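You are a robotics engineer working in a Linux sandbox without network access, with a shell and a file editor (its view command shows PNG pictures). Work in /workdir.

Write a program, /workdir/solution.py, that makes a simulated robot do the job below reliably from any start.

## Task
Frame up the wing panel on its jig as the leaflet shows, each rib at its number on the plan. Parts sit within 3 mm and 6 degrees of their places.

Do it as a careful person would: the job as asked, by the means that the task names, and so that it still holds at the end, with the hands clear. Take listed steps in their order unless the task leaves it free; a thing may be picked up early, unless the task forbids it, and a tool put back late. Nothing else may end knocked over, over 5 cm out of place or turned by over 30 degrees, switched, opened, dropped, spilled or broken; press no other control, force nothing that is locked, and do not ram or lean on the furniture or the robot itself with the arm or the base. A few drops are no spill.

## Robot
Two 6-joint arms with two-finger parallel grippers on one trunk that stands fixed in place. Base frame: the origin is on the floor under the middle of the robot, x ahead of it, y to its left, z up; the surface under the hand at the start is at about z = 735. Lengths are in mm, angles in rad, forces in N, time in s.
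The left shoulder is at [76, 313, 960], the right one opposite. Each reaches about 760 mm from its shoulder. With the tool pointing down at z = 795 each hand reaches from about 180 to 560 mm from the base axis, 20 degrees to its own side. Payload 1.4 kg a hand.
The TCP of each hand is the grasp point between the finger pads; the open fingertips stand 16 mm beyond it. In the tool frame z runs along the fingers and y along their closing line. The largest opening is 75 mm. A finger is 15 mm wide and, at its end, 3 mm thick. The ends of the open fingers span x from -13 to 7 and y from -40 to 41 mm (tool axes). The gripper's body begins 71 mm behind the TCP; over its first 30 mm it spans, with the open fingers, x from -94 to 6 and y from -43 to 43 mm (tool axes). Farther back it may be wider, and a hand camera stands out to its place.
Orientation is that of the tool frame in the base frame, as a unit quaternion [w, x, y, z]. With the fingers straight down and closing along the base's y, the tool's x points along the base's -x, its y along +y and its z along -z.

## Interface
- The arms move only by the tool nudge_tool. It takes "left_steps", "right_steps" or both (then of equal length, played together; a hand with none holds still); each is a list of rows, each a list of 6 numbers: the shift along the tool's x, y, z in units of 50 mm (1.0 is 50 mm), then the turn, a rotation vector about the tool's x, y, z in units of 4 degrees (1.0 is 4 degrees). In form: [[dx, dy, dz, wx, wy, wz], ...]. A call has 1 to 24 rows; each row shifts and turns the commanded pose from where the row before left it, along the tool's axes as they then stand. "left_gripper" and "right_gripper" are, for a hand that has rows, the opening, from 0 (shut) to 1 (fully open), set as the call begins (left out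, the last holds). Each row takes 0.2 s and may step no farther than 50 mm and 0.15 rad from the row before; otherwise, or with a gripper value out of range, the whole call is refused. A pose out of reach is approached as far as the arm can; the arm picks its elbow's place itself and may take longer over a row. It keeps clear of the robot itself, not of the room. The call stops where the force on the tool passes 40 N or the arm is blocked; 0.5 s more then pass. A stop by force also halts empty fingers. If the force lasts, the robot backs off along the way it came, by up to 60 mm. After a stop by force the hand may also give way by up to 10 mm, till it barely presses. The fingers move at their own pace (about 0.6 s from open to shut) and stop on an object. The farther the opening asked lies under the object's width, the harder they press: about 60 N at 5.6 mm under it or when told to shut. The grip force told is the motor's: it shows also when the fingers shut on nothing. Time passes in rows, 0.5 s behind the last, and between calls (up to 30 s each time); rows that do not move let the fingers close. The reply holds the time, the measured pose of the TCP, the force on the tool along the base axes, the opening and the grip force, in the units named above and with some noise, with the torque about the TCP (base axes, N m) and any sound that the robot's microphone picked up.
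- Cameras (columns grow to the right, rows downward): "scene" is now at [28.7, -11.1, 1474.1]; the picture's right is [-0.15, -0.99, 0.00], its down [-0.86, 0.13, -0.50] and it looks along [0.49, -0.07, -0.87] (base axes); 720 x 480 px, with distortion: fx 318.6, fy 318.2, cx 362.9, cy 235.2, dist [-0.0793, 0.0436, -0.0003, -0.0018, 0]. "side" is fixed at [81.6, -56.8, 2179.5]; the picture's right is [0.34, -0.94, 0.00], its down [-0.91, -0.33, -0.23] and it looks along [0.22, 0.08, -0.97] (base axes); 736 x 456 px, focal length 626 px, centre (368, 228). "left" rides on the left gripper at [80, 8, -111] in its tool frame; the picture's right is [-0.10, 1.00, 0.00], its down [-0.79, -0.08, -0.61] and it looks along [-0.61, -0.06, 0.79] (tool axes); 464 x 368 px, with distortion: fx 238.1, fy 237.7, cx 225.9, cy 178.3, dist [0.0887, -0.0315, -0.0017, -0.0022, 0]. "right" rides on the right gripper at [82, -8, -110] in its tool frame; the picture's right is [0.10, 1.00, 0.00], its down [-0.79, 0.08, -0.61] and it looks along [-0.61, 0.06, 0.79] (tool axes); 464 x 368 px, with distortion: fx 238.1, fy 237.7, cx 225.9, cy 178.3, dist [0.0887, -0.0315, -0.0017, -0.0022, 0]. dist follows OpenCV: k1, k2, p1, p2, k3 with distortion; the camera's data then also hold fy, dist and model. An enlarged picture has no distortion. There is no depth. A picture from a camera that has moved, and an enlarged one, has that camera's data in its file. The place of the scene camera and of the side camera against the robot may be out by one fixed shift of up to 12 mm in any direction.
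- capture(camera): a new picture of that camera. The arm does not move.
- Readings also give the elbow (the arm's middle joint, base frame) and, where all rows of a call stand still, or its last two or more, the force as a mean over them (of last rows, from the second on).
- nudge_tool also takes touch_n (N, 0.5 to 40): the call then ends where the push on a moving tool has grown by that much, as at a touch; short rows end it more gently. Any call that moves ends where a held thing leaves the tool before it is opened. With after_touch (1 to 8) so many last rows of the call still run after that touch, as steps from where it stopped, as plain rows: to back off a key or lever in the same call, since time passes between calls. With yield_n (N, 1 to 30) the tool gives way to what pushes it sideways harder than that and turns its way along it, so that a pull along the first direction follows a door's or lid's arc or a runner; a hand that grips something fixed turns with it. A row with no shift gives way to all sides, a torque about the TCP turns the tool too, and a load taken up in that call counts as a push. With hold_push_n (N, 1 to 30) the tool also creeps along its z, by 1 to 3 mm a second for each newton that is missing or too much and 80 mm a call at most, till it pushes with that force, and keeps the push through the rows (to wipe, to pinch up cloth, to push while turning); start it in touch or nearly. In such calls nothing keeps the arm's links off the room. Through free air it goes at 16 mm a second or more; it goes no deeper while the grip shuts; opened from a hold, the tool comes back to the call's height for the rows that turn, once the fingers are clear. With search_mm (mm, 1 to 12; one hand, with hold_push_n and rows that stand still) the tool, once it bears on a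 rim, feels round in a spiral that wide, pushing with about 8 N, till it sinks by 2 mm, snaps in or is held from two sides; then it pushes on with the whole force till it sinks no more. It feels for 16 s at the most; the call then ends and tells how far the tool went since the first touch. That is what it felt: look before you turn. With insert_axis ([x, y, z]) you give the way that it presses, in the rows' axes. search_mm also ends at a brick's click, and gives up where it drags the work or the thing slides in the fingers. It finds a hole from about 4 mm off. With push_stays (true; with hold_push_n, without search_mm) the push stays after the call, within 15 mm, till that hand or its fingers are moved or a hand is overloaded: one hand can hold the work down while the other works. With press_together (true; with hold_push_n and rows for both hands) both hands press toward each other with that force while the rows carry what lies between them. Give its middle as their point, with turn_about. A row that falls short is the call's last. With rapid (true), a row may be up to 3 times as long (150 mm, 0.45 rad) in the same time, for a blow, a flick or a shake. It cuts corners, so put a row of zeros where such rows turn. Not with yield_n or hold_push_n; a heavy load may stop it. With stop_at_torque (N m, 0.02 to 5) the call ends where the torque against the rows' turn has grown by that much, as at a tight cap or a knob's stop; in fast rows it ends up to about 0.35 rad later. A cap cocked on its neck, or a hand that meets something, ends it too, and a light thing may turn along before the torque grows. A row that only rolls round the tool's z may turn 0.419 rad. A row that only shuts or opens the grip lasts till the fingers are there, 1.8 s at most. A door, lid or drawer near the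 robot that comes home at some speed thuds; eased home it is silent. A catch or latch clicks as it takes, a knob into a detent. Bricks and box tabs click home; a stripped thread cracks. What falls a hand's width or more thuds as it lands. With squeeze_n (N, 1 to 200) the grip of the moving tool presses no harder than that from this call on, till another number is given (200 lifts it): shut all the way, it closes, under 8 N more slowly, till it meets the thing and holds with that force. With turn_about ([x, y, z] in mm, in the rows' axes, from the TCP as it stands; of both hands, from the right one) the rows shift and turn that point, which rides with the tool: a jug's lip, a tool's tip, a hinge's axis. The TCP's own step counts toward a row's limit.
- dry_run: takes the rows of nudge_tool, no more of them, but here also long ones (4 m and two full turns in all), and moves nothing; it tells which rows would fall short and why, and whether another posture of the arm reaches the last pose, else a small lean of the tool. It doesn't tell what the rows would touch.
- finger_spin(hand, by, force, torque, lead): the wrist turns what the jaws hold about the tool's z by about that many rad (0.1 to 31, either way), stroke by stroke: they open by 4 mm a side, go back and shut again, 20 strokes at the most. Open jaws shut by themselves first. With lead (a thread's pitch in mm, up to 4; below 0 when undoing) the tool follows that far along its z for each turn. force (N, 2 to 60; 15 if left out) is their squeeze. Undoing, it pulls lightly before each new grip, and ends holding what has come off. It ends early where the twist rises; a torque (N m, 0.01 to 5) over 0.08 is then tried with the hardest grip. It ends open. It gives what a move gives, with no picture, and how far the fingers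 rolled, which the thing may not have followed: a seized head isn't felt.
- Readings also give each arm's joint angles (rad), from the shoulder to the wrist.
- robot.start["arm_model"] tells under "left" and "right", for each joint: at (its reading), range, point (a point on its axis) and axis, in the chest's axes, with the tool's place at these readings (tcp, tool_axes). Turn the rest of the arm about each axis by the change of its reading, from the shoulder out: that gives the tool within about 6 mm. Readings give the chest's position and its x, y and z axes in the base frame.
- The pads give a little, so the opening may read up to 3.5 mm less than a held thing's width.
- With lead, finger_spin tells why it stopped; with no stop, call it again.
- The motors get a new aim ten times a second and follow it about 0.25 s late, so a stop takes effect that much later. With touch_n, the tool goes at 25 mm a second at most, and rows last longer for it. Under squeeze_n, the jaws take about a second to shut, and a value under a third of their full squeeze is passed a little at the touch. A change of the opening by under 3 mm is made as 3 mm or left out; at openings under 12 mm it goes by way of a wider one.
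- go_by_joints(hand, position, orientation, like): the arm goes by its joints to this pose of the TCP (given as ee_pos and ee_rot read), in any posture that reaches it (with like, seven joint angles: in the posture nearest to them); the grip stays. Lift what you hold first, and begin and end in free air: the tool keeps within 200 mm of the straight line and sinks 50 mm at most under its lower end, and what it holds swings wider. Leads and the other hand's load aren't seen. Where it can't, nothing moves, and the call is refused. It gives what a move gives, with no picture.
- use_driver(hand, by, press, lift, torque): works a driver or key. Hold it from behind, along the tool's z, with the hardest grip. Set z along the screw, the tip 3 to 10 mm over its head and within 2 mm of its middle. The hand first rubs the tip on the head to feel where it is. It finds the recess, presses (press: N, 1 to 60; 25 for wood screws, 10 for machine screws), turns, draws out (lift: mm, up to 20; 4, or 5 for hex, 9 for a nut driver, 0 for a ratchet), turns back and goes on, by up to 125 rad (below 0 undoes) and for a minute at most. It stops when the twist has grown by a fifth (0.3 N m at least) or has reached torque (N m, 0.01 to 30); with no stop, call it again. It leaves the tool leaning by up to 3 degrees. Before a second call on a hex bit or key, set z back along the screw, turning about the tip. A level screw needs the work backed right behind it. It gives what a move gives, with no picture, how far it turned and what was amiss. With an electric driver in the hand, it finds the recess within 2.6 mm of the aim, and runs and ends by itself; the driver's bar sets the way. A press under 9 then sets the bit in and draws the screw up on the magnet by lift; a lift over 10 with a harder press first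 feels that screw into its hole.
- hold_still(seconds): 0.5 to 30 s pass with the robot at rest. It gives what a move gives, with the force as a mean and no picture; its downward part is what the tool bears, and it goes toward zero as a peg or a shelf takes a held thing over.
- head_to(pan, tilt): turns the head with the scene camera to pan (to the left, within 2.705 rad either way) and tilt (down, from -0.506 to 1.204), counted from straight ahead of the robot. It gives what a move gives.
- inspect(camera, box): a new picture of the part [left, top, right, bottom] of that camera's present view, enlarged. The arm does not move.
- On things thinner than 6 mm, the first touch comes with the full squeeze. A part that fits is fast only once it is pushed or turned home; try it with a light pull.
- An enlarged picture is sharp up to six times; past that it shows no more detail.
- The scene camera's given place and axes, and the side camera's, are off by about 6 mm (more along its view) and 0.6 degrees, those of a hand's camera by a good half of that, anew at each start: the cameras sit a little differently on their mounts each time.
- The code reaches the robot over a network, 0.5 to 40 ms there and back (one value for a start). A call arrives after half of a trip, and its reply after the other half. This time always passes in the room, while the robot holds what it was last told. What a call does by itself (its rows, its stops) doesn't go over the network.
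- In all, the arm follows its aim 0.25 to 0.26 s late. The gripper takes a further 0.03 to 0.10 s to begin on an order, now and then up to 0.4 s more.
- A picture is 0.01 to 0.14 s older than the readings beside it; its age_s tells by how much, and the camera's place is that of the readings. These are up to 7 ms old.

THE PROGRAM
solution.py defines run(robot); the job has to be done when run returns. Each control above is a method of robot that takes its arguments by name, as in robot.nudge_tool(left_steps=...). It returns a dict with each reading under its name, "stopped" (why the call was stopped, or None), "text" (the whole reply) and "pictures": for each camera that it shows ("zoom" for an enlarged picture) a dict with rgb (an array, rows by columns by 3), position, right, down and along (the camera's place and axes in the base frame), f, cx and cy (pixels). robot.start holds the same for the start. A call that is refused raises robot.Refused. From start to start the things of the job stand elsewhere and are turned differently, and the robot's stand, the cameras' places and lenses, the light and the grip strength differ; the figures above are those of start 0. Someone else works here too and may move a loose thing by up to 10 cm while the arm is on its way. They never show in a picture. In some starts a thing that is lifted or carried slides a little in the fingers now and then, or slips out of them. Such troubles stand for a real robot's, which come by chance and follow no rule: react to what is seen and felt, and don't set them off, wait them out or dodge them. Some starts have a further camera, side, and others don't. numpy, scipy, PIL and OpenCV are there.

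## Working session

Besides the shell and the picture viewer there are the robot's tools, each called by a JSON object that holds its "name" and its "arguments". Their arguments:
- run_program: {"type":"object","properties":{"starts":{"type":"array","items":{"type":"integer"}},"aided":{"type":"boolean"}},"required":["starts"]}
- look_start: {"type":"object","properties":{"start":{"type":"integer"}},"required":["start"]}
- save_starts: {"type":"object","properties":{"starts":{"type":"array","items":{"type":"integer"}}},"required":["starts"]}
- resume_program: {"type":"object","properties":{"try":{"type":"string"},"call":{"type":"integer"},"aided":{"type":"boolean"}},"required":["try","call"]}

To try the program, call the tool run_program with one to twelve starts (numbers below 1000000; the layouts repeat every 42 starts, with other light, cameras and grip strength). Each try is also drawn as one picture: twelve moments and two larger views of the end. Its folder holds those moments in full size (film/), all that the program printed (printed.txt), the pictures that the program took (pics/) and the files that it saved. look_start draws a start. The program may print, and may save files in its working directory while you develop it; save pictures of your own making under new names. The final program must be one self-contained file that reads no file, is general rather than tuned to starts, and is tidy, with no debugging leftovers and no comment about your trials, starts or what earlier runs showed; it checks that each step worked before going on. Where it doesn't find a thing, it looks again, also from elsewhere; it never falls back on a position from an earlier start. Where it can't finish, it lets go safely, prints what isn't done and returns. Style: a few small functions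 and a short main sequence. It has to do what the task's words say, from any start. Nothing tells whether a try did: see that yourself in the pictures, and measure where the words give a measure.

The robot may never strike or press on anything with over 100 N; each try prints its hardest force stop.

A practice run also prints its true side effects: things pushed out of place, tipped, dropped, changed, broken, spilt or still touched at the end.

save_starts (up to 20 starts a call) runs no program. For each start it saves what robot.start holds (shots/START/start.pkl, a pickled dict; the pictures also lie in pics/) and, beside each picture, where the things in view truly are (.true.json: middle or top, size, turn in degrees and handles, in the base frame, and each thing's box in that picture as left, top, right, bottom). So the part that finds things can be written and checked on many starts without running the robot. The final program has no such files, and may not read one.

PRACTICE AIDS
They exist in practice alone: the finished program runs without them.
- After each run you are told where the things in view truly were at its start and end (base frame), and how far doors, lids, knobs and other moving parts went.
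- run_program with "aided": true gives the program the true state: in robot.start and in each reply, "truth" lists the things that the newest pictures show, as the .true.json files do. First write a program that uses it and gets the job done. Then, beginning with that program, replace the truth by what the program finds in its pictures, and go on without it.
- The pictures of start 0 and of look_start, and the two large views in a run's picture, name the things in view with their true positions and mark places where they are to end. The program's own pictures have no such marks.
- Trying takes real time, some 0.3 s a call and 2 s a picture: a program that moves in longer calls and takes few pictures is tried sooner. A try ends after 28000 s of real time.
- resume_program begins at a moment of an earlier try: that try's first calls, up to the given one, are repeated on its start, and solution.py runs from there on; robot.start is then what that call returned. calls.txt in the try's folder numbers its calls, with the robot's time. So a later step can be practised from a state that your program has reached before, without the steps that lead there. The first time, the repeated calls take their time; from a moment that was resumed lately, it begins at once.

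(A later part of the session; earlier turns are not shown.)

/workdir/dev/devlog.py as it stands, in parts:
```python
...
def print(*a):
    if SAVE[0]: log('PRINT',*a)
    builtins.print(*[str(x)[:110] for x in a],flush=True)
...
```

View /workdir/pics/m.png

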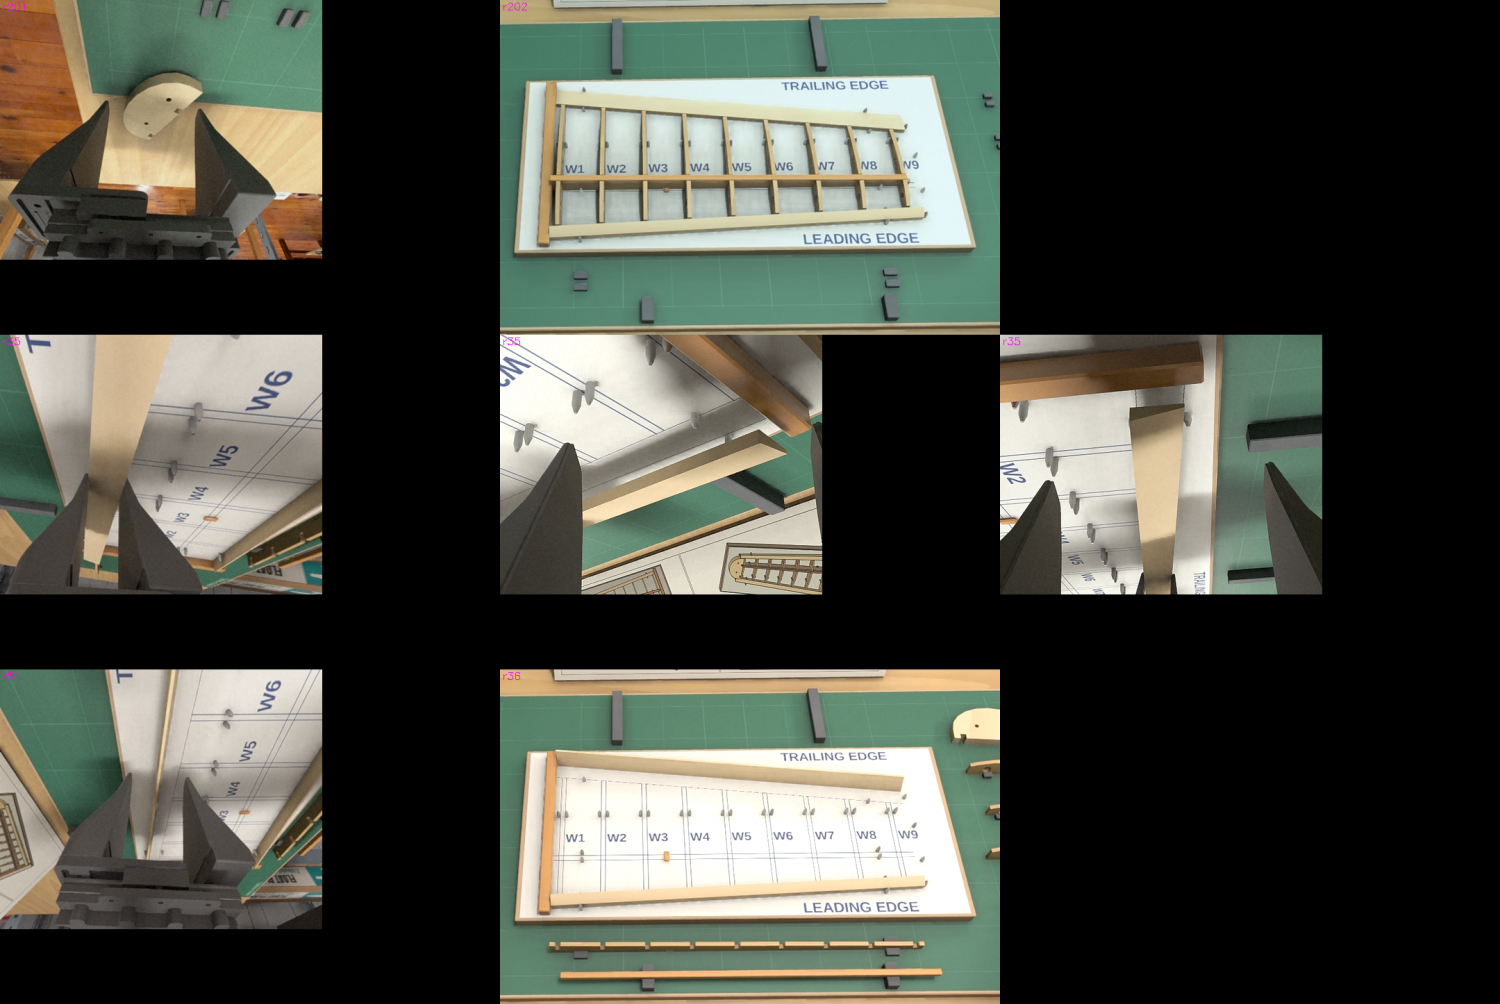

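```bash
cd /workdir/dev; cat > t20.py <<'P'
import re,sys,glob,numpy as np
np.set_printoptions(precision=1,suppress=True,linewidth=200)
for d in sorted(glob.glob('../runs/%s_start*'%sys.argv[1]),key=lambda d:int(d.split('start')[1])):
    first=False; out=[]; sup=[]; offs=[]
    for l in open(d+'/log.txt'):
        if 'closed' in l: first=True
        m=re.match(r'  sight (.*?) (0\.\d+) \d+ moved \[(.*?)\]',l)
        if m:
            v=np.array(m[3].split(),float); sup.append((float(m[2]),m[1]))
            if first and (np.abs(v[:3]).max()>3 or np.abs(v[4:]).max()>2.5 or abs(v[3])>5): out.append('%s %s %s'%(m[1],m[2],v))
            first=False
        if 'RETRY' in l: offs.append(l.split('the ')[1][:7]+':'+last)
        if 'down off' in l: last='/'.join(l.split()[2:4])
    print(d.split('_')[-1],'minsup',min(sup),out,offs)
P
python3 t20.py 030; grep -h -A3 WIDE ../runs/030_start10/log.txt | cut -c1-150; grep -h PLACED ../runs/030_*/log.txt | awk '{n=$2$3; a=$(NF-1); h=$NF; if(a>A[n])A[n]=a; if(h>H[n])H[n]=h; if($(NF-2)!="True")F[n]++} END{for(n in A) printf "%s %s %s %d; ", n,A[n],H[n],F[n]}'
```

```text
start3 minsup (0.67, 'top spar') [] ['leading:0.88/4.65', 'leading:1.87/10.01', 'trailin:2.83/3.38']
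start4 minsup (0.67, 'rib W8') [] []
start6 minsup (0.58, 'top spar') [] ['trailin:2.61/4.50']
start7 minsup (0.61, 'top spar') [] ['spar we:2.62/11.73', 'rib W1 :4.27/11.62', 'rib W3 :2.06/8.08']
start9 minsup (0.67, 'top spar') [] ['trailin:2.32/2.64', 'rib W5 :2.59/10.57']
start10 minsup (0.67, 'rib W8') [] ['rib W7 :1.42/3.65']
start13 minsup (0.68, 'rib W3') [] []
start15 minsup (0.65, 'rib W1') [] []
start16 minsup (0.58, 'top spar') [] ['rib W4 :0.93/8.39', 'rib W4 :1.61/7.49', 'rib W4 :2.82/14.77', 'tip blo:1.65/0.41']
start17 minsup (0.64, 'rib W1') ['spar web 0.87 [-1.2 -0.  -3.1 -0.1  0.2  0.4]'] ['right a:0.65/1.46', 'spar we:2.25/12.16']
start18 minsup (0.65, 'top spar') [] ['right a:0.36/0.88']
start19 minsup (0.6, 'top spar') [] ['spar we:3.07/10.69', 'spar we:3.48/12.04', 'rib W4 :2.00/7.63']
   WIDE 0.40 0.81 [-0.55 -0.98  6.88  0.03  0.28 -0.69] 
  sight rib W7 0.81 240 moved [-0.55 -0.98  6.88  0.03  0.28 -0.69] doubt [0.04 0.09 0.04 0.29 0.08 0.14] [f140]
  at [-0.59 -1.08 26.62  0.21  0.07 -0.79] true [-17. -81.  36. -90.   1.]
      settle 2 0.32 [-0.04 -0.32  0.43  0.13 -0.05 -0.02] 
ribW1 1.12 1.01 0; tipblock 0.71 0.57 0; topspar 2.32 2.95 1; ribW2 1.20 0.68 0; ribW3 1.27 0.77 0; ribW4 1.85 0.56 0; sparweb 0.98 0.86 0; trailingedge 0.89 2.05 0; ribW5 1.24 0.75 0; ribW6 1.14 0.69 0; leadingedge 0.98 1.22 0; ribW7 0.81 0.65 0; ribW8 1.15 0.44 0; ribW9 0.90 0.46 0; 
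```

```bash
cd /workdir; sed -n "/== checkpoint tip/,\$p" runs/028_start2/printed.txt | grep -v "^ *\[\|^parts" | head -24 | cut -c1-170; grep -B12 "WIDE" runs/030_start10/log.txt | grep -v register | cut -c1-150; grep -h -B8 -A1 "PLACED top spar False" runs/030_*/log.txt | grep -v register| cut -c1-170; grep -l "PLACED top spar False" runs/030_*/log.txt; grep -B3 "RETRY the right" runs/030_start18/log.txt | cut -c1-150
```

```text
== checkpoint tip block calls 521 robot time 1169.9 real 2030 cpu 133
plan tip block 74.00 right [ -6.46 -19.77  21.74  -8.64 -32.24 -29.16] [-166.14  233.59  -16.      0.      0.     90.01] 
      settle 1 4.23 [-0.21 -1.02  4.17  0.   -0.05  0.  ] 
   register 0.35 406 [ 5.73 -3.22  1.37 -0.8  -0.47  0.05] [f186]
  locate 0.21 61 [ -1.29 -10.42   0.04  -0.14   0.02  -2.11] doubt [0.49 0.22 0.27 0.19 0.1  0.29] [f187]
tip block: the tip block is not where it was
jig [0.31 0.83] [0.46 0.06 0.   0.   0.   0.  ] [f188]
tip block 0.89 [ 135.21 -264.27  -16.07   -0.11   -0.1    84.9 ] 
plan tip block 74.00 right [ -6.46 -19.77  21.74  -8.64 -32.24 -29.16] [-166.45  233.67  -16.      0.      0.     90.01] 
      settle 1 4.20 [-2.25 -2.73  3.39  0.06  0.33  0.04] 
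   register 0.79 630 [ 3.22 -3.56  1.06 -0.69 -0.12  0.24] [f189]
  locate 0.86 255 [ 0.19 -0.25 -0.2  -0.09  0.01 -0.34] doubt [0.21 0.12 0.16 0.17 0.08 0.15] [f190]
      settle 3 0.62 [-0.37 -0.8   0.04  0.07  0.22  0.03] 
  closed 44.20 60.40 [ 0.97 -0.23  1.37 -0.15 -0.09  0.19] 
      settle 2 1.92 [ 1.65 -0.34  1.34  0.05 -0.04 -0.19] 
      lower [ 2.43  3.55  9.72  0.98 -0.59 -0.31] [-0.1 -1.3  8.4] 
        TRUTH wing jig [ 446. -121.  761.  -91.    0.] change [ 3. -1.  0. -1.  0.]
        TRUTH leading edge strip [ 365. -114.  771.  -91.    0.] change [ 3.  0.  0. -1.  0.]
        TRUTH trailing edge strip [ 507. -115.  766.  -91.    0.] change [ 3. -2.  0. -1.  0.]
        TRUTH slotted spar web [ 411. -111.  772.  -91.    0.] change [ 3. -1.  0. -1.  0.]
        TRUTH rib1 [439.  69. 775. -91.   0.] change [ 4. -1.  0.  0.  0.]
        TRUTH rib2 [438.  24. 775. -90.   0.] change [ 4. -1.  0.  0.  0.]
        TRUTH rib3 [436. -21. 774. -91.   0.] change [ 4. -1.  0.  0.  0.]
        TRUTH rib4 [434. -66. 774. -90.   0.] change [ 3. -1.  0.  0.  0.]
      settle 3 0.59 [ 0.11 -0.57  0.51  0.16 -0.07 -0.05] 
      lower [-0.61 -1.68 14.38 -0.37  0.26 -0.07] [-1.3 -1.5  8.5] 
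  sight rib W7 0.75 204 moved [ 0.8   0.83 -7.46 -0.26 -0.86  0.47] doubt [0.06 0.09 0.05 0.29 0.08 0.14] [f137]
  at [ 0.89 -1.14  3.34 -0.56 -0.23  0.46] true [-16. -81.   9. -90.   0.]
  down off 1.42 3.65 rest 0 
  RETRY the rib W7 has not gone in 
        TRUTH slotted spar web [408.  40. 772. -90.   0.] change [ 0.  0.  0.  0. -2.]
      settle 1 0.75 [ 0.64 -0.11 -0.07 -0.04 -0.12 -0.08] 
   WIDE 0.40 0.81 [-0.55 -0.98  6.88  0.03  0.28 -0.69] 
  sight top spar 0.69 148 moved [ 0.93  0.17  0.84  1.34  0.39 -0.03] doubt [0.12 0.05 0.28 0.83 0.1  0.02] [f174]
  at [ 0.11 -0.64  1.05  0.26 -1.6   0.19] true [-35.  11.  18. -90.   2.]
  down off 0.85 1.94 rest 0 
  sight top spar 0.68 159 moved [-0.35 -0.18  0.37 -0.94  0.24  0.11] doubt [0.11 0.05 0.29 0.79 0.1  0.02] [f178]
  at [-0.09 -0.29  1.33  0.5  -0.66  0.33] true [-35.  11.  18. -90.   1.]
PLACED top spar False 1.20 2.95 
plan top spar 0.00 left [-20.9    0.    16.57   0.    -5.     0.  ] [-34.5   11.7   15.08   0.91   0.91 -90.  ] 
runs/030_start4/log.txt
  sight rib W3 0.81 233 moved [ 0.05  0.81  0.41  1.81 -0.29  0.98] doubt [0.05 0.08 0.05 0.23 0.07 0.11] [f86]
  at [ 2.89 -2.74 25.27  0.8  -0.49  1.14] true [ -9.  97.  36. -90.   1.]
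      settle 16 9.38 [ 4.88  5.65 12.19  1.12 -1.49 -0.02] 
  RETRY the right arm does not come to its pose 
```

```bash
cd /workdir; wc -l src/*; cat src/a_geo.py src/b_shapes.py
```

```text
      0 src/__pycache__
     51 src/a_geo.py
    177 src/b_shapes.py
    283 src/c_vision.py
    258 src/d_arm.py
    283 src/e_bench.py
    260 src/f_job.py
   1312 total
import copy
import itertools
from contextlib import suppress

import cv2
import numpy as np
from numpy.linalg import inv, norm
from scipy.ndimage import gaussian_filter1d
from scipy.optimize import least_squares, linear_sum_assignment
from scipy.spatial.transform import Rotation

from devlog import note, deg, checkpoint, resume, spy, print  #DEV
# ---------------------------------------------------------------- geometry (mm, rad)

DEG = np.pi / 180
X, Y, Z = np.eye(3)


def frame(shift=(0, 0, 0), turn=(0, 0, 0)):
    """A pose from a position and a rotation vector."""
    pose = np.eye(4)
    pose[:3, :3] = cv2.Rodrigues(np.array(turn, float))[0]
    pose[:3, 3] = shift
    return pose


def twist(pose):
    """Position and rotation vector of a pose."""
    return np.r_[pose[:3, 3], Rotation.from_matrix(pose[:3, :3]).as_rotvec()]


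def from_axes(position, axes):
    pose = frame(position)
    u, _, v = np.linalg.svd(np.transpose(axes))
    pose[:3, :3] = u @ v
    return pose


def carry(pose, points):
    return np.asarray(points, float) @ pose[:3, :3].T + pose[:3, 3]


def gap(a, b):
    """Shift and turn that lead from pose a to pose b, along the outer axes."""
    return np.r_[b[:3, 3] - a[:3, 3], Rotation.from_matrix(b[:3, :3] @ a[:3, :3].T).as_rotvec()]


def unit(v):
    return v / (norm(v, axis=-1, keepdims=True) + 1e-12)


from a_geo import *
# ---------------------------------------------------------------- shapes of the kit

# How a surface looks: its log brightness, log red/blue and log green/red.
MAT, PAPER, WOOD = (-0.6, 0, 0.5), (0, 0, 0), (0, 0.6, 0)
SPRUCE, ORANGE, STEEL, UNKNOWN = (0, 0.76, -0.1), (-0.4, 1.0, -0.3), (-0.7, 0, 0), (np.nan,) * 3


class Shape:
    """Flat faces, with points along their edges and along any printed lines."""

    def __init__(self):
        self.faces, self.normals = [], np.zeros((0, 3))
        self.looks, self.patch = np.zeros((0, 3)), np.zeros(0, int)
        self.edges, self.lines, self.corners = np.zeros((0, 8)), np.zeros((0, 6)), np.zeros((0, 3))

    @staticmethod
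    def along(a, b):
        count = int(np.ceil(1.3 * norm(b - a) ** 0.7))
        steps = (np.arange(count)[:, None] + 1) / (count + 1)
        return np.c_[a + steps * (b - a), np.tile(unit(b - a), (count, 1))]

    def line(self, a, b):
        self.lines = np.r_[self.lines, self.along(np.r_[a, 0.], np.r_[b, 0.])]

    def loft(self, rings, look, smooth=False):
        """Adds the solid whose cross-sections are these rings of points."""
        rings = np.array(rings, float)
        points, first = rings.reshape(-1, 3), len(self.faces)
        index = np.arange(len(points)).reshape(rings.shape[:2])
        loops = [index[0, ::-1], index[-1]]
        loops += [np.array([a[i - 1], a[i], b[i], b[i - 1]])
                  for a, b in zip(index, index[1:]) for i in range(len(a))]
        areas = np.array([np.cross(points[f], points[np.roll(f, -1)]).sum(0) for f in loops])
        normals = unit(areas) * np.sign(sum(a @ points[f[0]] for a, f in zip(areas, loops)))
        owner = {(a, b): first + k for k, f in enumerate(loops) for a, b in zip(f, np.roll(f, -1))}
        for (a, b), face in owner.items():
            if a < b:
                row = self.along(points[a], points[b])
                self.edges = np.r_[self.edges, np.c_[row, np.tile([face, owner[b, a]], (len(row), 1))]]
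        self.faces += [points[f] for f in loops]
        self.normals = np.r_[self.normals, normals]
        self.looks = np.r_[self.looks, np.tile(look, (len(loops), 1))]
        self.patch = np.r_[self.patch, first + np.arange(len(loops)) * (not smooth)]
        self.corners = np.r_[self.corners, points]
        return self

    def plate(self, outline, axis, low, high, look):
        """Adds an outline drawn out along one axis."""
        return self.loft([np.insert(np.array(outline, float), axis, w, 1) for w in (low, high)], look)

    def post(self, x, y, profile, look):
        turn = np.arange(12) * np.pi / 6
        return self.loft([np.c_[x + r * np.cos(turn), y + r * np.sin(turn), z + 0 * turn]
                          for r, z in profile], look, smooth=True)


def box(a0, a1, b0, b1, bevel=0.0):
    if not bevel:
        return [(a0, b0), (a1, b0), (a1, b1), (a0, b1)]
    return [(a0 + bevel, b0), (a1 - bevel, b0), (a1, b0 + bevel), (a1, b1 - bevel),
            (a1 - bevel, b1), (a0 + bevel, b1), (a0, b1 - bevel), (a0, b0 + bevel)]


def slot(at, width, mouth, floor, bevel):
    """Outline of a slot with a bevelled mouth, toward growing first coordinate."""
    lip = mouth + bevel * np.sign(floor - mouth)
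    a, b = at - width / 2, at + width / 2
    return [(a - bevel, mouth), (a, lip), (a, floor), (b, floor), (b, lip), (b + bevel, mouth)]


# The jig's frame: origin in the middle of the plan, x to the trailing edge, y to the root.
SPAR_X, MAT_Z, RAIL_Z = -34.5, -16.0, -4.0


def station(k):
    return 190 - 45.0 * k


def taper(y, root, tip):
    """What is root at the first rib and tip at the last one, at this y."""
    return root + (tip - root) * (station(0) - y) / 360


def leading(y):
    return taper(y, -84.58, -66.81)


def trailing(y):
    return taper(y, 69.28, 31.28)


def web_height(y):
    return taper(y, 18.7, 11.4)


def rib_height(k):
    return taper(station(k), 24.6, 17.4)


def jig_shape():
    jig = Shape().loft([np.insert(box(b - 107, 107 - b, b - 235, 235 - b), 2, z, 1)
                        for b, z in ((0, MAT_Z + 1.2), (0, -1.1), (1.1, -0.05))], WOOD)
    jig.plate(box(-103.45, 104.7, -230.05, 230.05), 2, -0.05, 0, PAPER)
    jig.plate(box(198.5, 209.6, 0, 12.35, 1), 0, -100.7, 97.8, ORANGE)
    jig.plate(box(74.5, 80.5, 0, 3, 1), 0, SPAR_X - 5.5, SPAR_X + 5.5, ORANGE)
    pins = [(17.7, station(k) + side, 10) for k in range(9) for side in (-4.3, 4.3)]
    pins += [(36.75, -188.6, 7), (-71.4, -188.6, 10), (-0.3, -192.05, 7.8), (-42.35, -192.05, 7.8)]
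    for y in (167.5, -147.5):
        for middle, half, height in ((SPAR_X, 4.4, 9), (leading(y) - 4.5, 6.85, 10), (trailing(y) + 11, 13.35, 7)):
            pins += [(middle - half, y, height), (middle + half, y, height)]
    for x, y, height in pins:
        jig.post(x, y, ((2, 0), (2, height - 3.6), (0.9, height)), STEEL)
    for y in map(station, range(9)):
        for side in (-2.49, 2.49):
            jig.line((leading(y), y + side), (trailing(y), y + side))
    for x in (lambda y: SPAR_X - 2.92, lambda y: SPAR_X + 2.92, leading, lambda y: leading(y) - 9.06,
              trailing, lambda y: trailing(y) + 21.97):
        jig.line((x(190), 190), (x(-175), -175))
    return jig


def rib_shape(k):
    """Origin at the foot of its slot, x to the tail."""
    nose, chord, depth = taper(station(k), np.array([-49.05, 151.86, 9.45]), np.array([-31.3, 96.09, 5.6]))
    tail, height = nose + chord, rib_height(k)
    top = [(nose + x * chord, z * height) for x, z in ((0, 0.71), (0.05, 0.83), (0.17, 0.98), (0.55, 0.91), (0.8, 0.64))]
    top[3:3] = slot(0, 6.5, height, height - 5.9, 1)
    foot = [(nose, 1), (nose + 1, 0)] + slot(0, 4.6, 0, depth, 1.25) + [(tail - 1, 0), (tail, 1)]
    return Shape().plate(top + [(tail, 6.65)] + foot[::-1], 1, -2, 2, WOOD)


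def web_shape():
    """Origin at the middle of its foot, x to the tip."""
    top = [(-188, web_height(198))]
    for y in map(station, range(9)):
        top += slot(10 - y, 4.6, web_height(y), web_height(y) / 2 - 0.35, 1.25)
    foot = [(-188, 0)] + slot(-67.5, 6.6, 0, 3.4, 1) + [(188, 0)]
    return Shape().plate(top + [(188, web_height(-178))] + foot[::-1], 1, -2, 2, WOOD)


def strip_shape(half_length, half_width, sweep, *heights):
    """A wedge along x with ends cut askew, from the heights of its two sides at the root and at the tip."""
    return Shape().loft([[(x + y * sweep, y, z) for y, z in np.c_[np.array([-1, 1, 1, -1]) * half_width, (0, 0, rear, front)]]
                         for x, (front, rear) in zip((-half_length, half_length), heights)], WOOD)


def tip_shape():
    """Origin at the middle of the foot of its flat side, x along that side to the trailing edge, y to the root."""
    turn = np.linspace(0, np.pi, 11)
    outline = [(46.2, 0), *zip(46.2 * np.cos(turn), -13 - 34 * np.sin(turn)), (-46.2, 0)]
    outline += slot(-16.45, 7, 0, -6.2, 0)[1:-1] + slot(35.65, 7, 0, -6.2, 0)[1:-1]
    tip = Shape().plate(outline, 2, 0, 12, WOOD)
    for x in (-24.4, 17.6):
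        tip.post(x, -19, ((2.6, 12), (2.6, 12.05)), (-1.2, 0.6, 0))
    return tip


def fingertip_shape(width):
    """The very ends of the fingers, in the tool's frame."""
    tips = Shape()
    for side in (-1, 1):
        tips.loft([np.insert(box(back, 6.6, side * (width / 2 + 0.1), side * (width / 2 + thick)), 2, z, 1)
                   for back, thick, z in ((-3.75, 3.0, 16), (-18.2, 5.8, 0))], (-2, 0, 0))
    tips.edges = tips.edges[tips.edges[:, 2] > 1]
    return tips


def hand_shape(width):
    """Generous outlines of the fingers, the gripper's body and its camera, in the tool's frame."""
    hand = Shape().plate(box(-96, 10, -46, 46), 2, -190, -62, UNKNOWN).plate(box(10, 108, -32, 32), 2, -150, -95, UNKNOWN)
    for side in (-1, 1):
        hand.loft([np.insert(box(back, 8.5, side * (width / 2 - 0.5), side * (width / 2 + thick)), 2, z, 1)
                   for back, thick, z in ((-7, 5, 18), (-32, 12, -12), (-96, 34, -62))], UNKNOWN)
    return hand

wc: src/__pycache__: Is a directory
```

```bash
cd /workdir; cat src/c_vision.py
```

```text
from b_shapes import *
# ---------------------------------------------------------------- fitting shapes to pictures

LINE = 3
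RANDOM = np.random.default_rng(0)


def camera_pose(picture):
    return from_axes(picture["position"], [picture[k] for k in ("right", "down", "along")])


def enlarged(robot, camera, pose, points):
    """A new picture, from the camera at this pose, that just takes in these points (or everything)."""
    points = np.array([[-9, -9, 1], [9, 9, 1.]]) if points is None else carry(inv(pose), points)
    told = robot.start["pictures"][camera]
    size = np.array(told["rgb"].shape[1::-1])
    uv = np.clip(points[:, :2] / np.maximum(points[:, 2:], 1) * told["f"] + (told["cx"], told["cy"]), 0, size)
    half = size / 2 * np.clip((np.ptp(uv, axis=0) / size).max(), 0.2, 1)
    middle = np.clip((uv.min(0) + uv.max(0)) / 2, half, size - half)
    area = np.clip(np.r_[middle - half, middle + half], 0, np.r_[size, size])
    return robot.inspect(camera=camera, box=area.tolist())["pictures"]["zoom"]


def moved(move, things):
    return [(shape, move @ pose) for shape, pose in things]


def padded(points, margin):
    """The points, each moved by the margin along every axis, either way."""
    return (np.reshape(points, (-1, 1, 3)) + margin * np.r_[np.eye(3), -np.eye(3)]).reshape(-1, 3)


class View:
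    """An undistorted picture, the pose of its camera, and the hands that may hide things in it."""

    def __init__(self, picture, pose):
        self.rgb, self.pose, self.hands = picture["rgb"].astype(np.float32), pose, []
        self.f, self.centre = picture["f"], np.array([picture["cx"], picture["cy"]]) - 0.5
        self.size = np.array(self.rgb.shape[1::-1])

    def project(self, points):
        p = carry(inv(self.pose), points)
        return p[..., :2] / np.maximum(p[..., 2:], 1) * self.f + self.centre

    def on_plane(self, uv, height):
        """The points at this height that are seen at these pixels."""
        rays = np.insert((uv - self.centre) / self.f, 2, 1, -1) @ self.pose[:3, :3].T
        return self.pose[:3, 3] + rays * (height - self.pose[2, 3]) / rays[..., 2:]

    def around(self, points, margin):
        """The part of this view around these points."""
        uv, part = self.project(points), copy.copy(self)
        low = np.clip(uv.min(0) - margin, 0, self.size - 16).astype(int)
        high = np.clip(uv.max(0) + margin, low + 16, self.size).astype(int)
        part.rgb, part.centre, part.size = self.rgb[low[1]:high[1], low[0]:high[0]], self.centre - low, high - low
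        return part

    def inside(self, uv, margin):
        return ((uv > margin) & (uv < self.size - 1 - margin)).all(-1)

    def motion(self, points, pivot):
        """How the points move in the picture with each shift and turn about the pivot."""
        axes = pivot[:3, :3].T
        moves = np.concatenate([np.broadcast_to(axes, (len(points), 3, 3)),
                                np.cross(axes, (points - pivot[:3, 3])[:, None])], 1)
        return (self.project(points[:, None] + 1e-4 * moves) - self.project(points)[:, None]) * 1e4


def tones(rgb):
    r, g, b = np.moveaxis(np.log(np.maximum(rgb, 0) + 10), -1, 0)
    return np.stack([(r + g) / 2, r - b, g - r], -1)


def clip_near(face):
    if face[:, 2].min() > 15:
        return face
    kept = []
    for a, b in zip(np.roll(face, 1, 0), face):
        if (a[2] > 15) != (b[2] > 15):
            kept.append(a + (b - a) * (15 - a[2]) / (b[2] - a[2]))
        if b[2] > 15:
            kept.append(b)
    return np.array(kept)


def render(view, things):
    """The number of the face seen at each pixel, counted through all things; -1 where there is none."""
    seen, nearness = np.full(view.size[::-1], -1), np.zeros(view.size[::-1], np.float32)
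    u, v = (((np.arange(n) - c) / view.f).astype(np.float32) for n, c in zip(view.size, view.centre))
    first = 0
    for shape, pose in things:
        local = inv(view.pose) @ pose
        points = carry(local, np.concatenate(shape.faces))
        starts = np.cumsum([0] + [len(f) for f in shape.faces])
        normals = shape.normals @ local[:3, :3].T
        reach = (normals * points[starts[:-1]]).sum(1)
        beyond = np.c_[points[:, :2] < points[:, 2:] * (u[0], v[0]), points[:, :2] > points[:, 2:] * (u[-1], v[-1])]
        for k in np.flatnonzero((reach < -1e-3) & ~np.logical_and.reduceat(beyond, starts[:-1]).any(1)):
            face = clip_near(points[starts[k]:starts[k + 1]])
            if len(face) < 3:
                continue
            uv = face[:, :2] / face[:, 2:] * view.f + view.centre
            (u0, v0), (u1, v1) = np.maximum(uv.min(0), 0).astype(int), np.minimum(uv.max(0) + 2, view.size).astype(int)
            if u0 < u1 and v0 < v1:
                mask = cv2.fillPoly(np.zeros((v1 - v0, u1 - u0), np.uint8),
                                    [np.round((uv - (u0, v0)) * 16).astype(np.int32)], 1, shift=4)
                a, b, c = (normals[k] / reach[k]).astype(np.float32)
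                near = a * u[u0:u1] + (b * v[v0:v1, None] + c)
                front = (mask > 0) & (near > nearness[v0:v1, u0:u1])
                nearness[v0:v1, u0:u1][front], seen[v0:v1, u0:u1][front] = near[front], first + k
        first += len(shape.faces)
    return seen


def features(view, things, others):
    """Visible edge and line points of the things, as rows of: point, picture normal, tone, weight."""
    seen = render(view, things + others)
    starts = np.cumsum([0] + [len(shape.faces) for shape, _ in things + others])
    patch = np.concatenate([s.patch + k for (s, _), k in zip(things + others, starts)] + [[-1]])
    normals = np.concatenate([s.normals @ pose[:3, :3].T for s, pose in things + others] + [[Z]])
    looks = np.concatenate([s.looks for s, _ in things + others] + [[UNKNOWN]])
    looks[:, 0] += 0.9 * (np.maximum(normals[:, 2], 0) - 1)
    rows = [np.zeros((0, 7))]
    for (shape, pose), first in zip(things, starts):
        for marks in (shape.edges, shape.lines):
            points = carry(pose, marks[:, :3])
            uv = view.project(points)
            across = unit(view.project(points + 0.1 * marks[:, 3:6] @ pose[:3, :3].T) - uv)[:, ::-1] * (1, -1)
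            keep = view.inside(uv, 6) & ((points - view.pose[:3, 3]) @ view.pose[:3, 2] > 20)
            marks, points, uv, across = marks[keep], points[keep], uv[keep], across[keep]
            at = np.round(uv[:, None] + across[:, None] * np.array([-3.5, -1.6, 1.6, 3.5])[:, None]).astype(int)
            beside = seen[at[..., 1], at[..., 0]]
            if marks.shape[1] == 6:
                tone, weight = np.full(len(uv), LINE), 2.0 * (np.abs(looks[beside] - PAPER) < 0.05).all((1, 2))
            else:
                own = marks[:, 6:].astype(int) + first
                facing = (normals[own] * (view.pose[:3, 3] - points)[:, None]).sum(2) > 0
                shown = (patch[beside[:, 1:3], None] == patch[own][:, None]).any(1) & facing
                bare = (beside >= first) & (beside < first + len(shape.faces))
                outline = (facing.sum(1) == 1) & (shown.any(1) | (bare[:, 1] != bare[:, 2]))
                crease = shown.all(1) & (patch[own[:, 0]] != patch[own[:, 1]])
                step = np.nan_to_num(looks[beside[:, 2]] - looks[beside[:, 1]]) * (0.4, 1, 0.9)
                tone = np.abs(step).argmax(1)
                step = step[np.arange(len(tone)), tone]
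                clean = (np.abs(looks[beside[:, ::2]] - looks[beside[:, 1::2]]) < 0.25).all((1, 2))
                weight = (outline | crease) * (np.abs(step) > 0.15) * np.where(clean, 1, 0.2)
                across = across * np.sign(step)[:, None]
            rows.append(np.c_[points, across, tone, weight][weight > 0])
    return np.concatenate(rows)


def candidates(view, rows, reach):
    """For each feature the offsets along its normal where the picture has such an edge, and their weights."""
    uv, across, tone = view.project(rows[:, :3]), rows[:, 3:5], rows[:, 5].astype(int)
    steps = np.arange(-reach - 4, reach + 4.1, 0.5)
    profile = 0
    for slide in (-2.25, -0.75, 0.75, 2.25):
        at = (uv + slide * across[:, ::-1] * (1, -1))[:, None] + steps[:, None] * across[:, None]
        profile += cv2.remap(view.rgb, at.astype(np.float32), None, cv2.INTER_CUBIC, None, cv2.BORDER_REPLICATE) / 4
    toned = tones(gaussian_filter1d(profile, 1.2, 1))
    rise = (toned[:, 10:-2] - toned[:, 2:-10])[np.arange(len(uv)), :, tone % LINE]
    sharp = norm(gaussian_filter1d(profile, 1.6, 1, order=1), axis=2)[:, 6:-6]
    left, middle, right = toned[:, :-12, 0], toned[:, 6:-6, 0], toned[:, 12:, 0]
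    line = (tone == LINE)[:, None]
    peak = np.where(line, (left + right) / 2 - middle, sharp)
    strength = np.where(line, (np.minimum(left, right) - middle - 0.008) / 0.05, np.minimum(rise / 0.15, sharp / 2.5) - 0.2)
    a, b, c = peak[:, :-2], peak[:, 1:-1], peak[:, 2:]
    top = (b > a) & (b >= c)
    offset = steps[7:-7] + 0.25 * (a - c) / np.where(top, a - 2 * b + c, 1e9)
    weight = np.clip(strength[:, 1:-1], 0, 1) * top
    weight *= np.sqrt(np.abs(b) / (np.abs(b * (weight > 0)).max(1, keepdims=True) + 1e-9))
    best = np.argsort(-weight, 1)[:, :3]
    return np.take_along_axis(offset, best, 1), np.take_along_axis(weight, best, 1)


def edge_maps(view, kinds):
    """Half-size maps of how much each place looks like a feature of a kind (tone and one of 16 directions)."""
    toned = tones(cv2.GaussianBlur(view.rgb, (0, 0), 0.9))
    slopes = [cv2.resize(cv2.Sobel(toned, -1, *d), None, fx=0.5, fy=0.5, interpolation=cv2.INTER_AREA) for d in ((1, 0), (0, 1))]
    light, maps = np.ascontiguousarray(toned[..., 0]), []
    for tone, turn in (divmod(kind, 16) for kind in kinds):
        c, s = np.cos(turn * np.pi / 8), np.sin(turn * np.pi / 8)
        if tone == LINE:
            sides = [np.roll(light, (round(k * s), round(k * c)), (0, 1)) for k in (-3, 3)]
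            strength = cv2.resize(np.maximum(np.minimum(*sides) - light, 0), slopes[0].shape[1::-1], interpolation=cv2.INTER_AREA) / 0.04
        else:
            du, dv = slopes[0][..., tone], slopes[1][..., tone]
            strength = (c * du + s * dv - 1.2 * np.abs(s * du - c * dv)) / (0.6, 0.35, 0.3)[tone]
        maps.append(np.clip(strength - 0.2, 0, 1).astype(np.float32))
    return maps


def search(views, found, pivot, spread):
    """The likeliest shift and turn about the pivot, in units of the spread, from coarse to fine."""
    flow = np.concatenate([v.motion(r[:, :3], pivot) for v, r in zip(views, found)]) * spread[:, None]
    rows = np.concatenate(found)
    slope = np.einsum("nkj,nj->nk", flow, rows[:, 3:5])
    lever = ((slope @ inv(slope.T @ slope / len(rows) + 4 * np.eye(6))) * slope).sum(1) * np.sqrt(rows[:, 6]) + 1e-9
    chosen = np.searchsorted(np.cumsum(lever), (np.arange(300) + 0.5) / 300 * lever.sum())
    flow, rows = flow[chosen], rows[chosen]
    source = np.repeat(np.arange(len(views)), [len(r) for r in found])[chosen]
    kind = rows[:, 5].astype(int) * 16 + np.round(np.arctan2(rows[:, 4], rows[:, 3]) * 8 / np.pi).astype(int) % 16
    pairs, layer = np.unique(np.c_[source, kind], axis=0, return_inverse=True)
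    maps = sum((edge_maps(v, pairs[pairs[:, 0] == k, 1]) for k, v in enumerate(views)), [])
    uv = np.concatenate([v.project(r[:, :3]) for v, r in zip(views, found)])[chosen]
    metric = np.einsum("nkj,nlj->kl", flow, flow) / len(flow)
    height, width = np.max([m.shape for m in maps], 0) + 2
    blur, best, scatter = max(np.sqrt(np.trace(metric)) / 5, 1.5), np.zeros((1, 6)), np.eye(6) * 1.3
    while blur > 1.2:
        stack = np.zeros((len(maps), height, width), np.float32)
        for k, m in enumerate(maps):
            soft = cv2.GaussianBlur(m, (0, 0), blur / 2)
            soft = (soft - 0.6 * cv2.blur(soft, (int(3 * blur) | 1,) * 2)) * blur
            stack[k, 1:m.shape[0] + 1, 1:m.shape[1] + 1] = np.minimum(soft, 1)
        for count in (4000, 1500):
            trial = np.r_[best, best[RANDOM.integers(len(best), size=count)] + RANDOM.normal(size=(count, 6)) @ scatter.T]
            at = [np.clip((uv[:, j] + trial @ flow[..., j].T) / 2 + 1.25, 0, n - 1).astype(int) for j, n in enumerate((width, height))]
            score = stack[layer.ravel(), at[1], at[0]].mean(1) - 0.002 * (trial ** 2).sum(1)
            best = trial[np.argsort(-score)[:25]]
            scatter = np.linalg.cholesky(inv(2 * np.eye(6) + metric / (0.6 * blur) ** 2))
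        blur /= 1.8
    return best[0]


class Fit:
    """Moves things about a pivot, within a spread along its axes, till their edges lie on the pictures'.

    move: the change of their poses. support: the share of their edges that was found.
    doubt: what is left of the spread.
    """

    def __init__(self, views, things, others, pivot, spread):
        self.args = [(v.rgb.astype(np.uint8), v.pose.copy(), v.f, v.centre, v.hands) for v in views], things, others, pivot, spread  #DEV
        spread = np.array(spread, float) * (1, 1, 1, DEG, DEG, DEG)
        self.move, self.support, self.doubt, self.count = np.eye(4), 0.0, spread, 0
        state, corners = np.zeros(6), np.concatenate([carry(pose, shape.corners) for shape, pose in things])
        views = [v.around(padded(corners, 3 * spread[:3].max()), 30) for v in views]
        views = [v for v in views if v.size.min() > 20]
        for reach in (None, 6, 3):
            here = pivot @ frame(*(state * spread).reshape(2, 3))
            found = [features(v, moved(self.move, things), others + v.hands) for v in views]
            used = [(v, r) for v, r in zip(views, found) if len(r) > 3]
            if sum(len(r) for _, r in used) < 15:
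                self.support = 0.0
                return
            if reach:
                state = self.refine(used, here, spread, state, reach)
            else:
                state = search(*zip(*used), here, spread)
            self.move = pivot @ frame(*(state * spread).reshape(2, 3)) @ inv(pivot)

    def refine(self, used, pivot, spread, start, reach):
        rows = np.concatenate([r for _, r in used])
        slope = np.concatenate([np.einsum("nkj,nj->nk", v.motion(r[:, :3], pivot), r[:, 3:5]) for v, r in used]) * spread
        offset, strength = (np.concatenate(c) for c in zip(*(candidates(v, r, reach) for v, r in used)))
        step = np.zeros(6)
        for width in np.geomspace(reach / 2, reach / 4, 8):
            belief = strength * np.exp(-0.5 * ((offset - (slope @ step)[:, None]) / width) ** 2)
            belief /= belief.sum(1, keepdims=True) + 0.1
            weight = belief * rows[:, 6:]
            knowledge = slope.T @ (slope * weight.sum(1, keepdims=True)) + np.eye(6)
            step = np.linalg.solve(knowledge, slope.T @ (weight * offset).sum(1) - start)
        total = slope.T @ (slope * rows[:, 6:]) + np.eye(6)
        lever = ((slope @ inv(total)) * slope).sum(1) * rows[:, 6]
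        self.support = lever @ belief.sum(1) / lever.sum()
        self.doubt, self.count = np.sqrt(np.diag(inv(knowledge))) * spread, int(belief.sum())
        self.used, self.belief, self.resid = used, belief.sum(1), (belief * (offset - (slope @ step)[:, None])).sum(1) / (belief.sum(1) + 1e-9)  #DEV
        return start + step




def track(views, things, others, pivot, spread, enough=0.7):
    """A fit that also searches much farther off, unless it has found enough nearby."""
    near = Fit(views, things, others, pivot, spread)
    if near.support > enough:
        return near
    rough = Fit(views, things, others, pivot, np.multiply(spread, 4))
    far = Fit(views, moved(rough.move, things), others, rough.move @ pivot, spread)
    far.move = far.move @ rough.move
    if far.support > near.support + 0.1: note('   WIDE', near.support, far.support, deg(twist(inv(pivot) @ far.move @ pivot)))  #DEV
    far.args = near.args  #DEV
    return far if far.support > near.support + 0.1 else near
```

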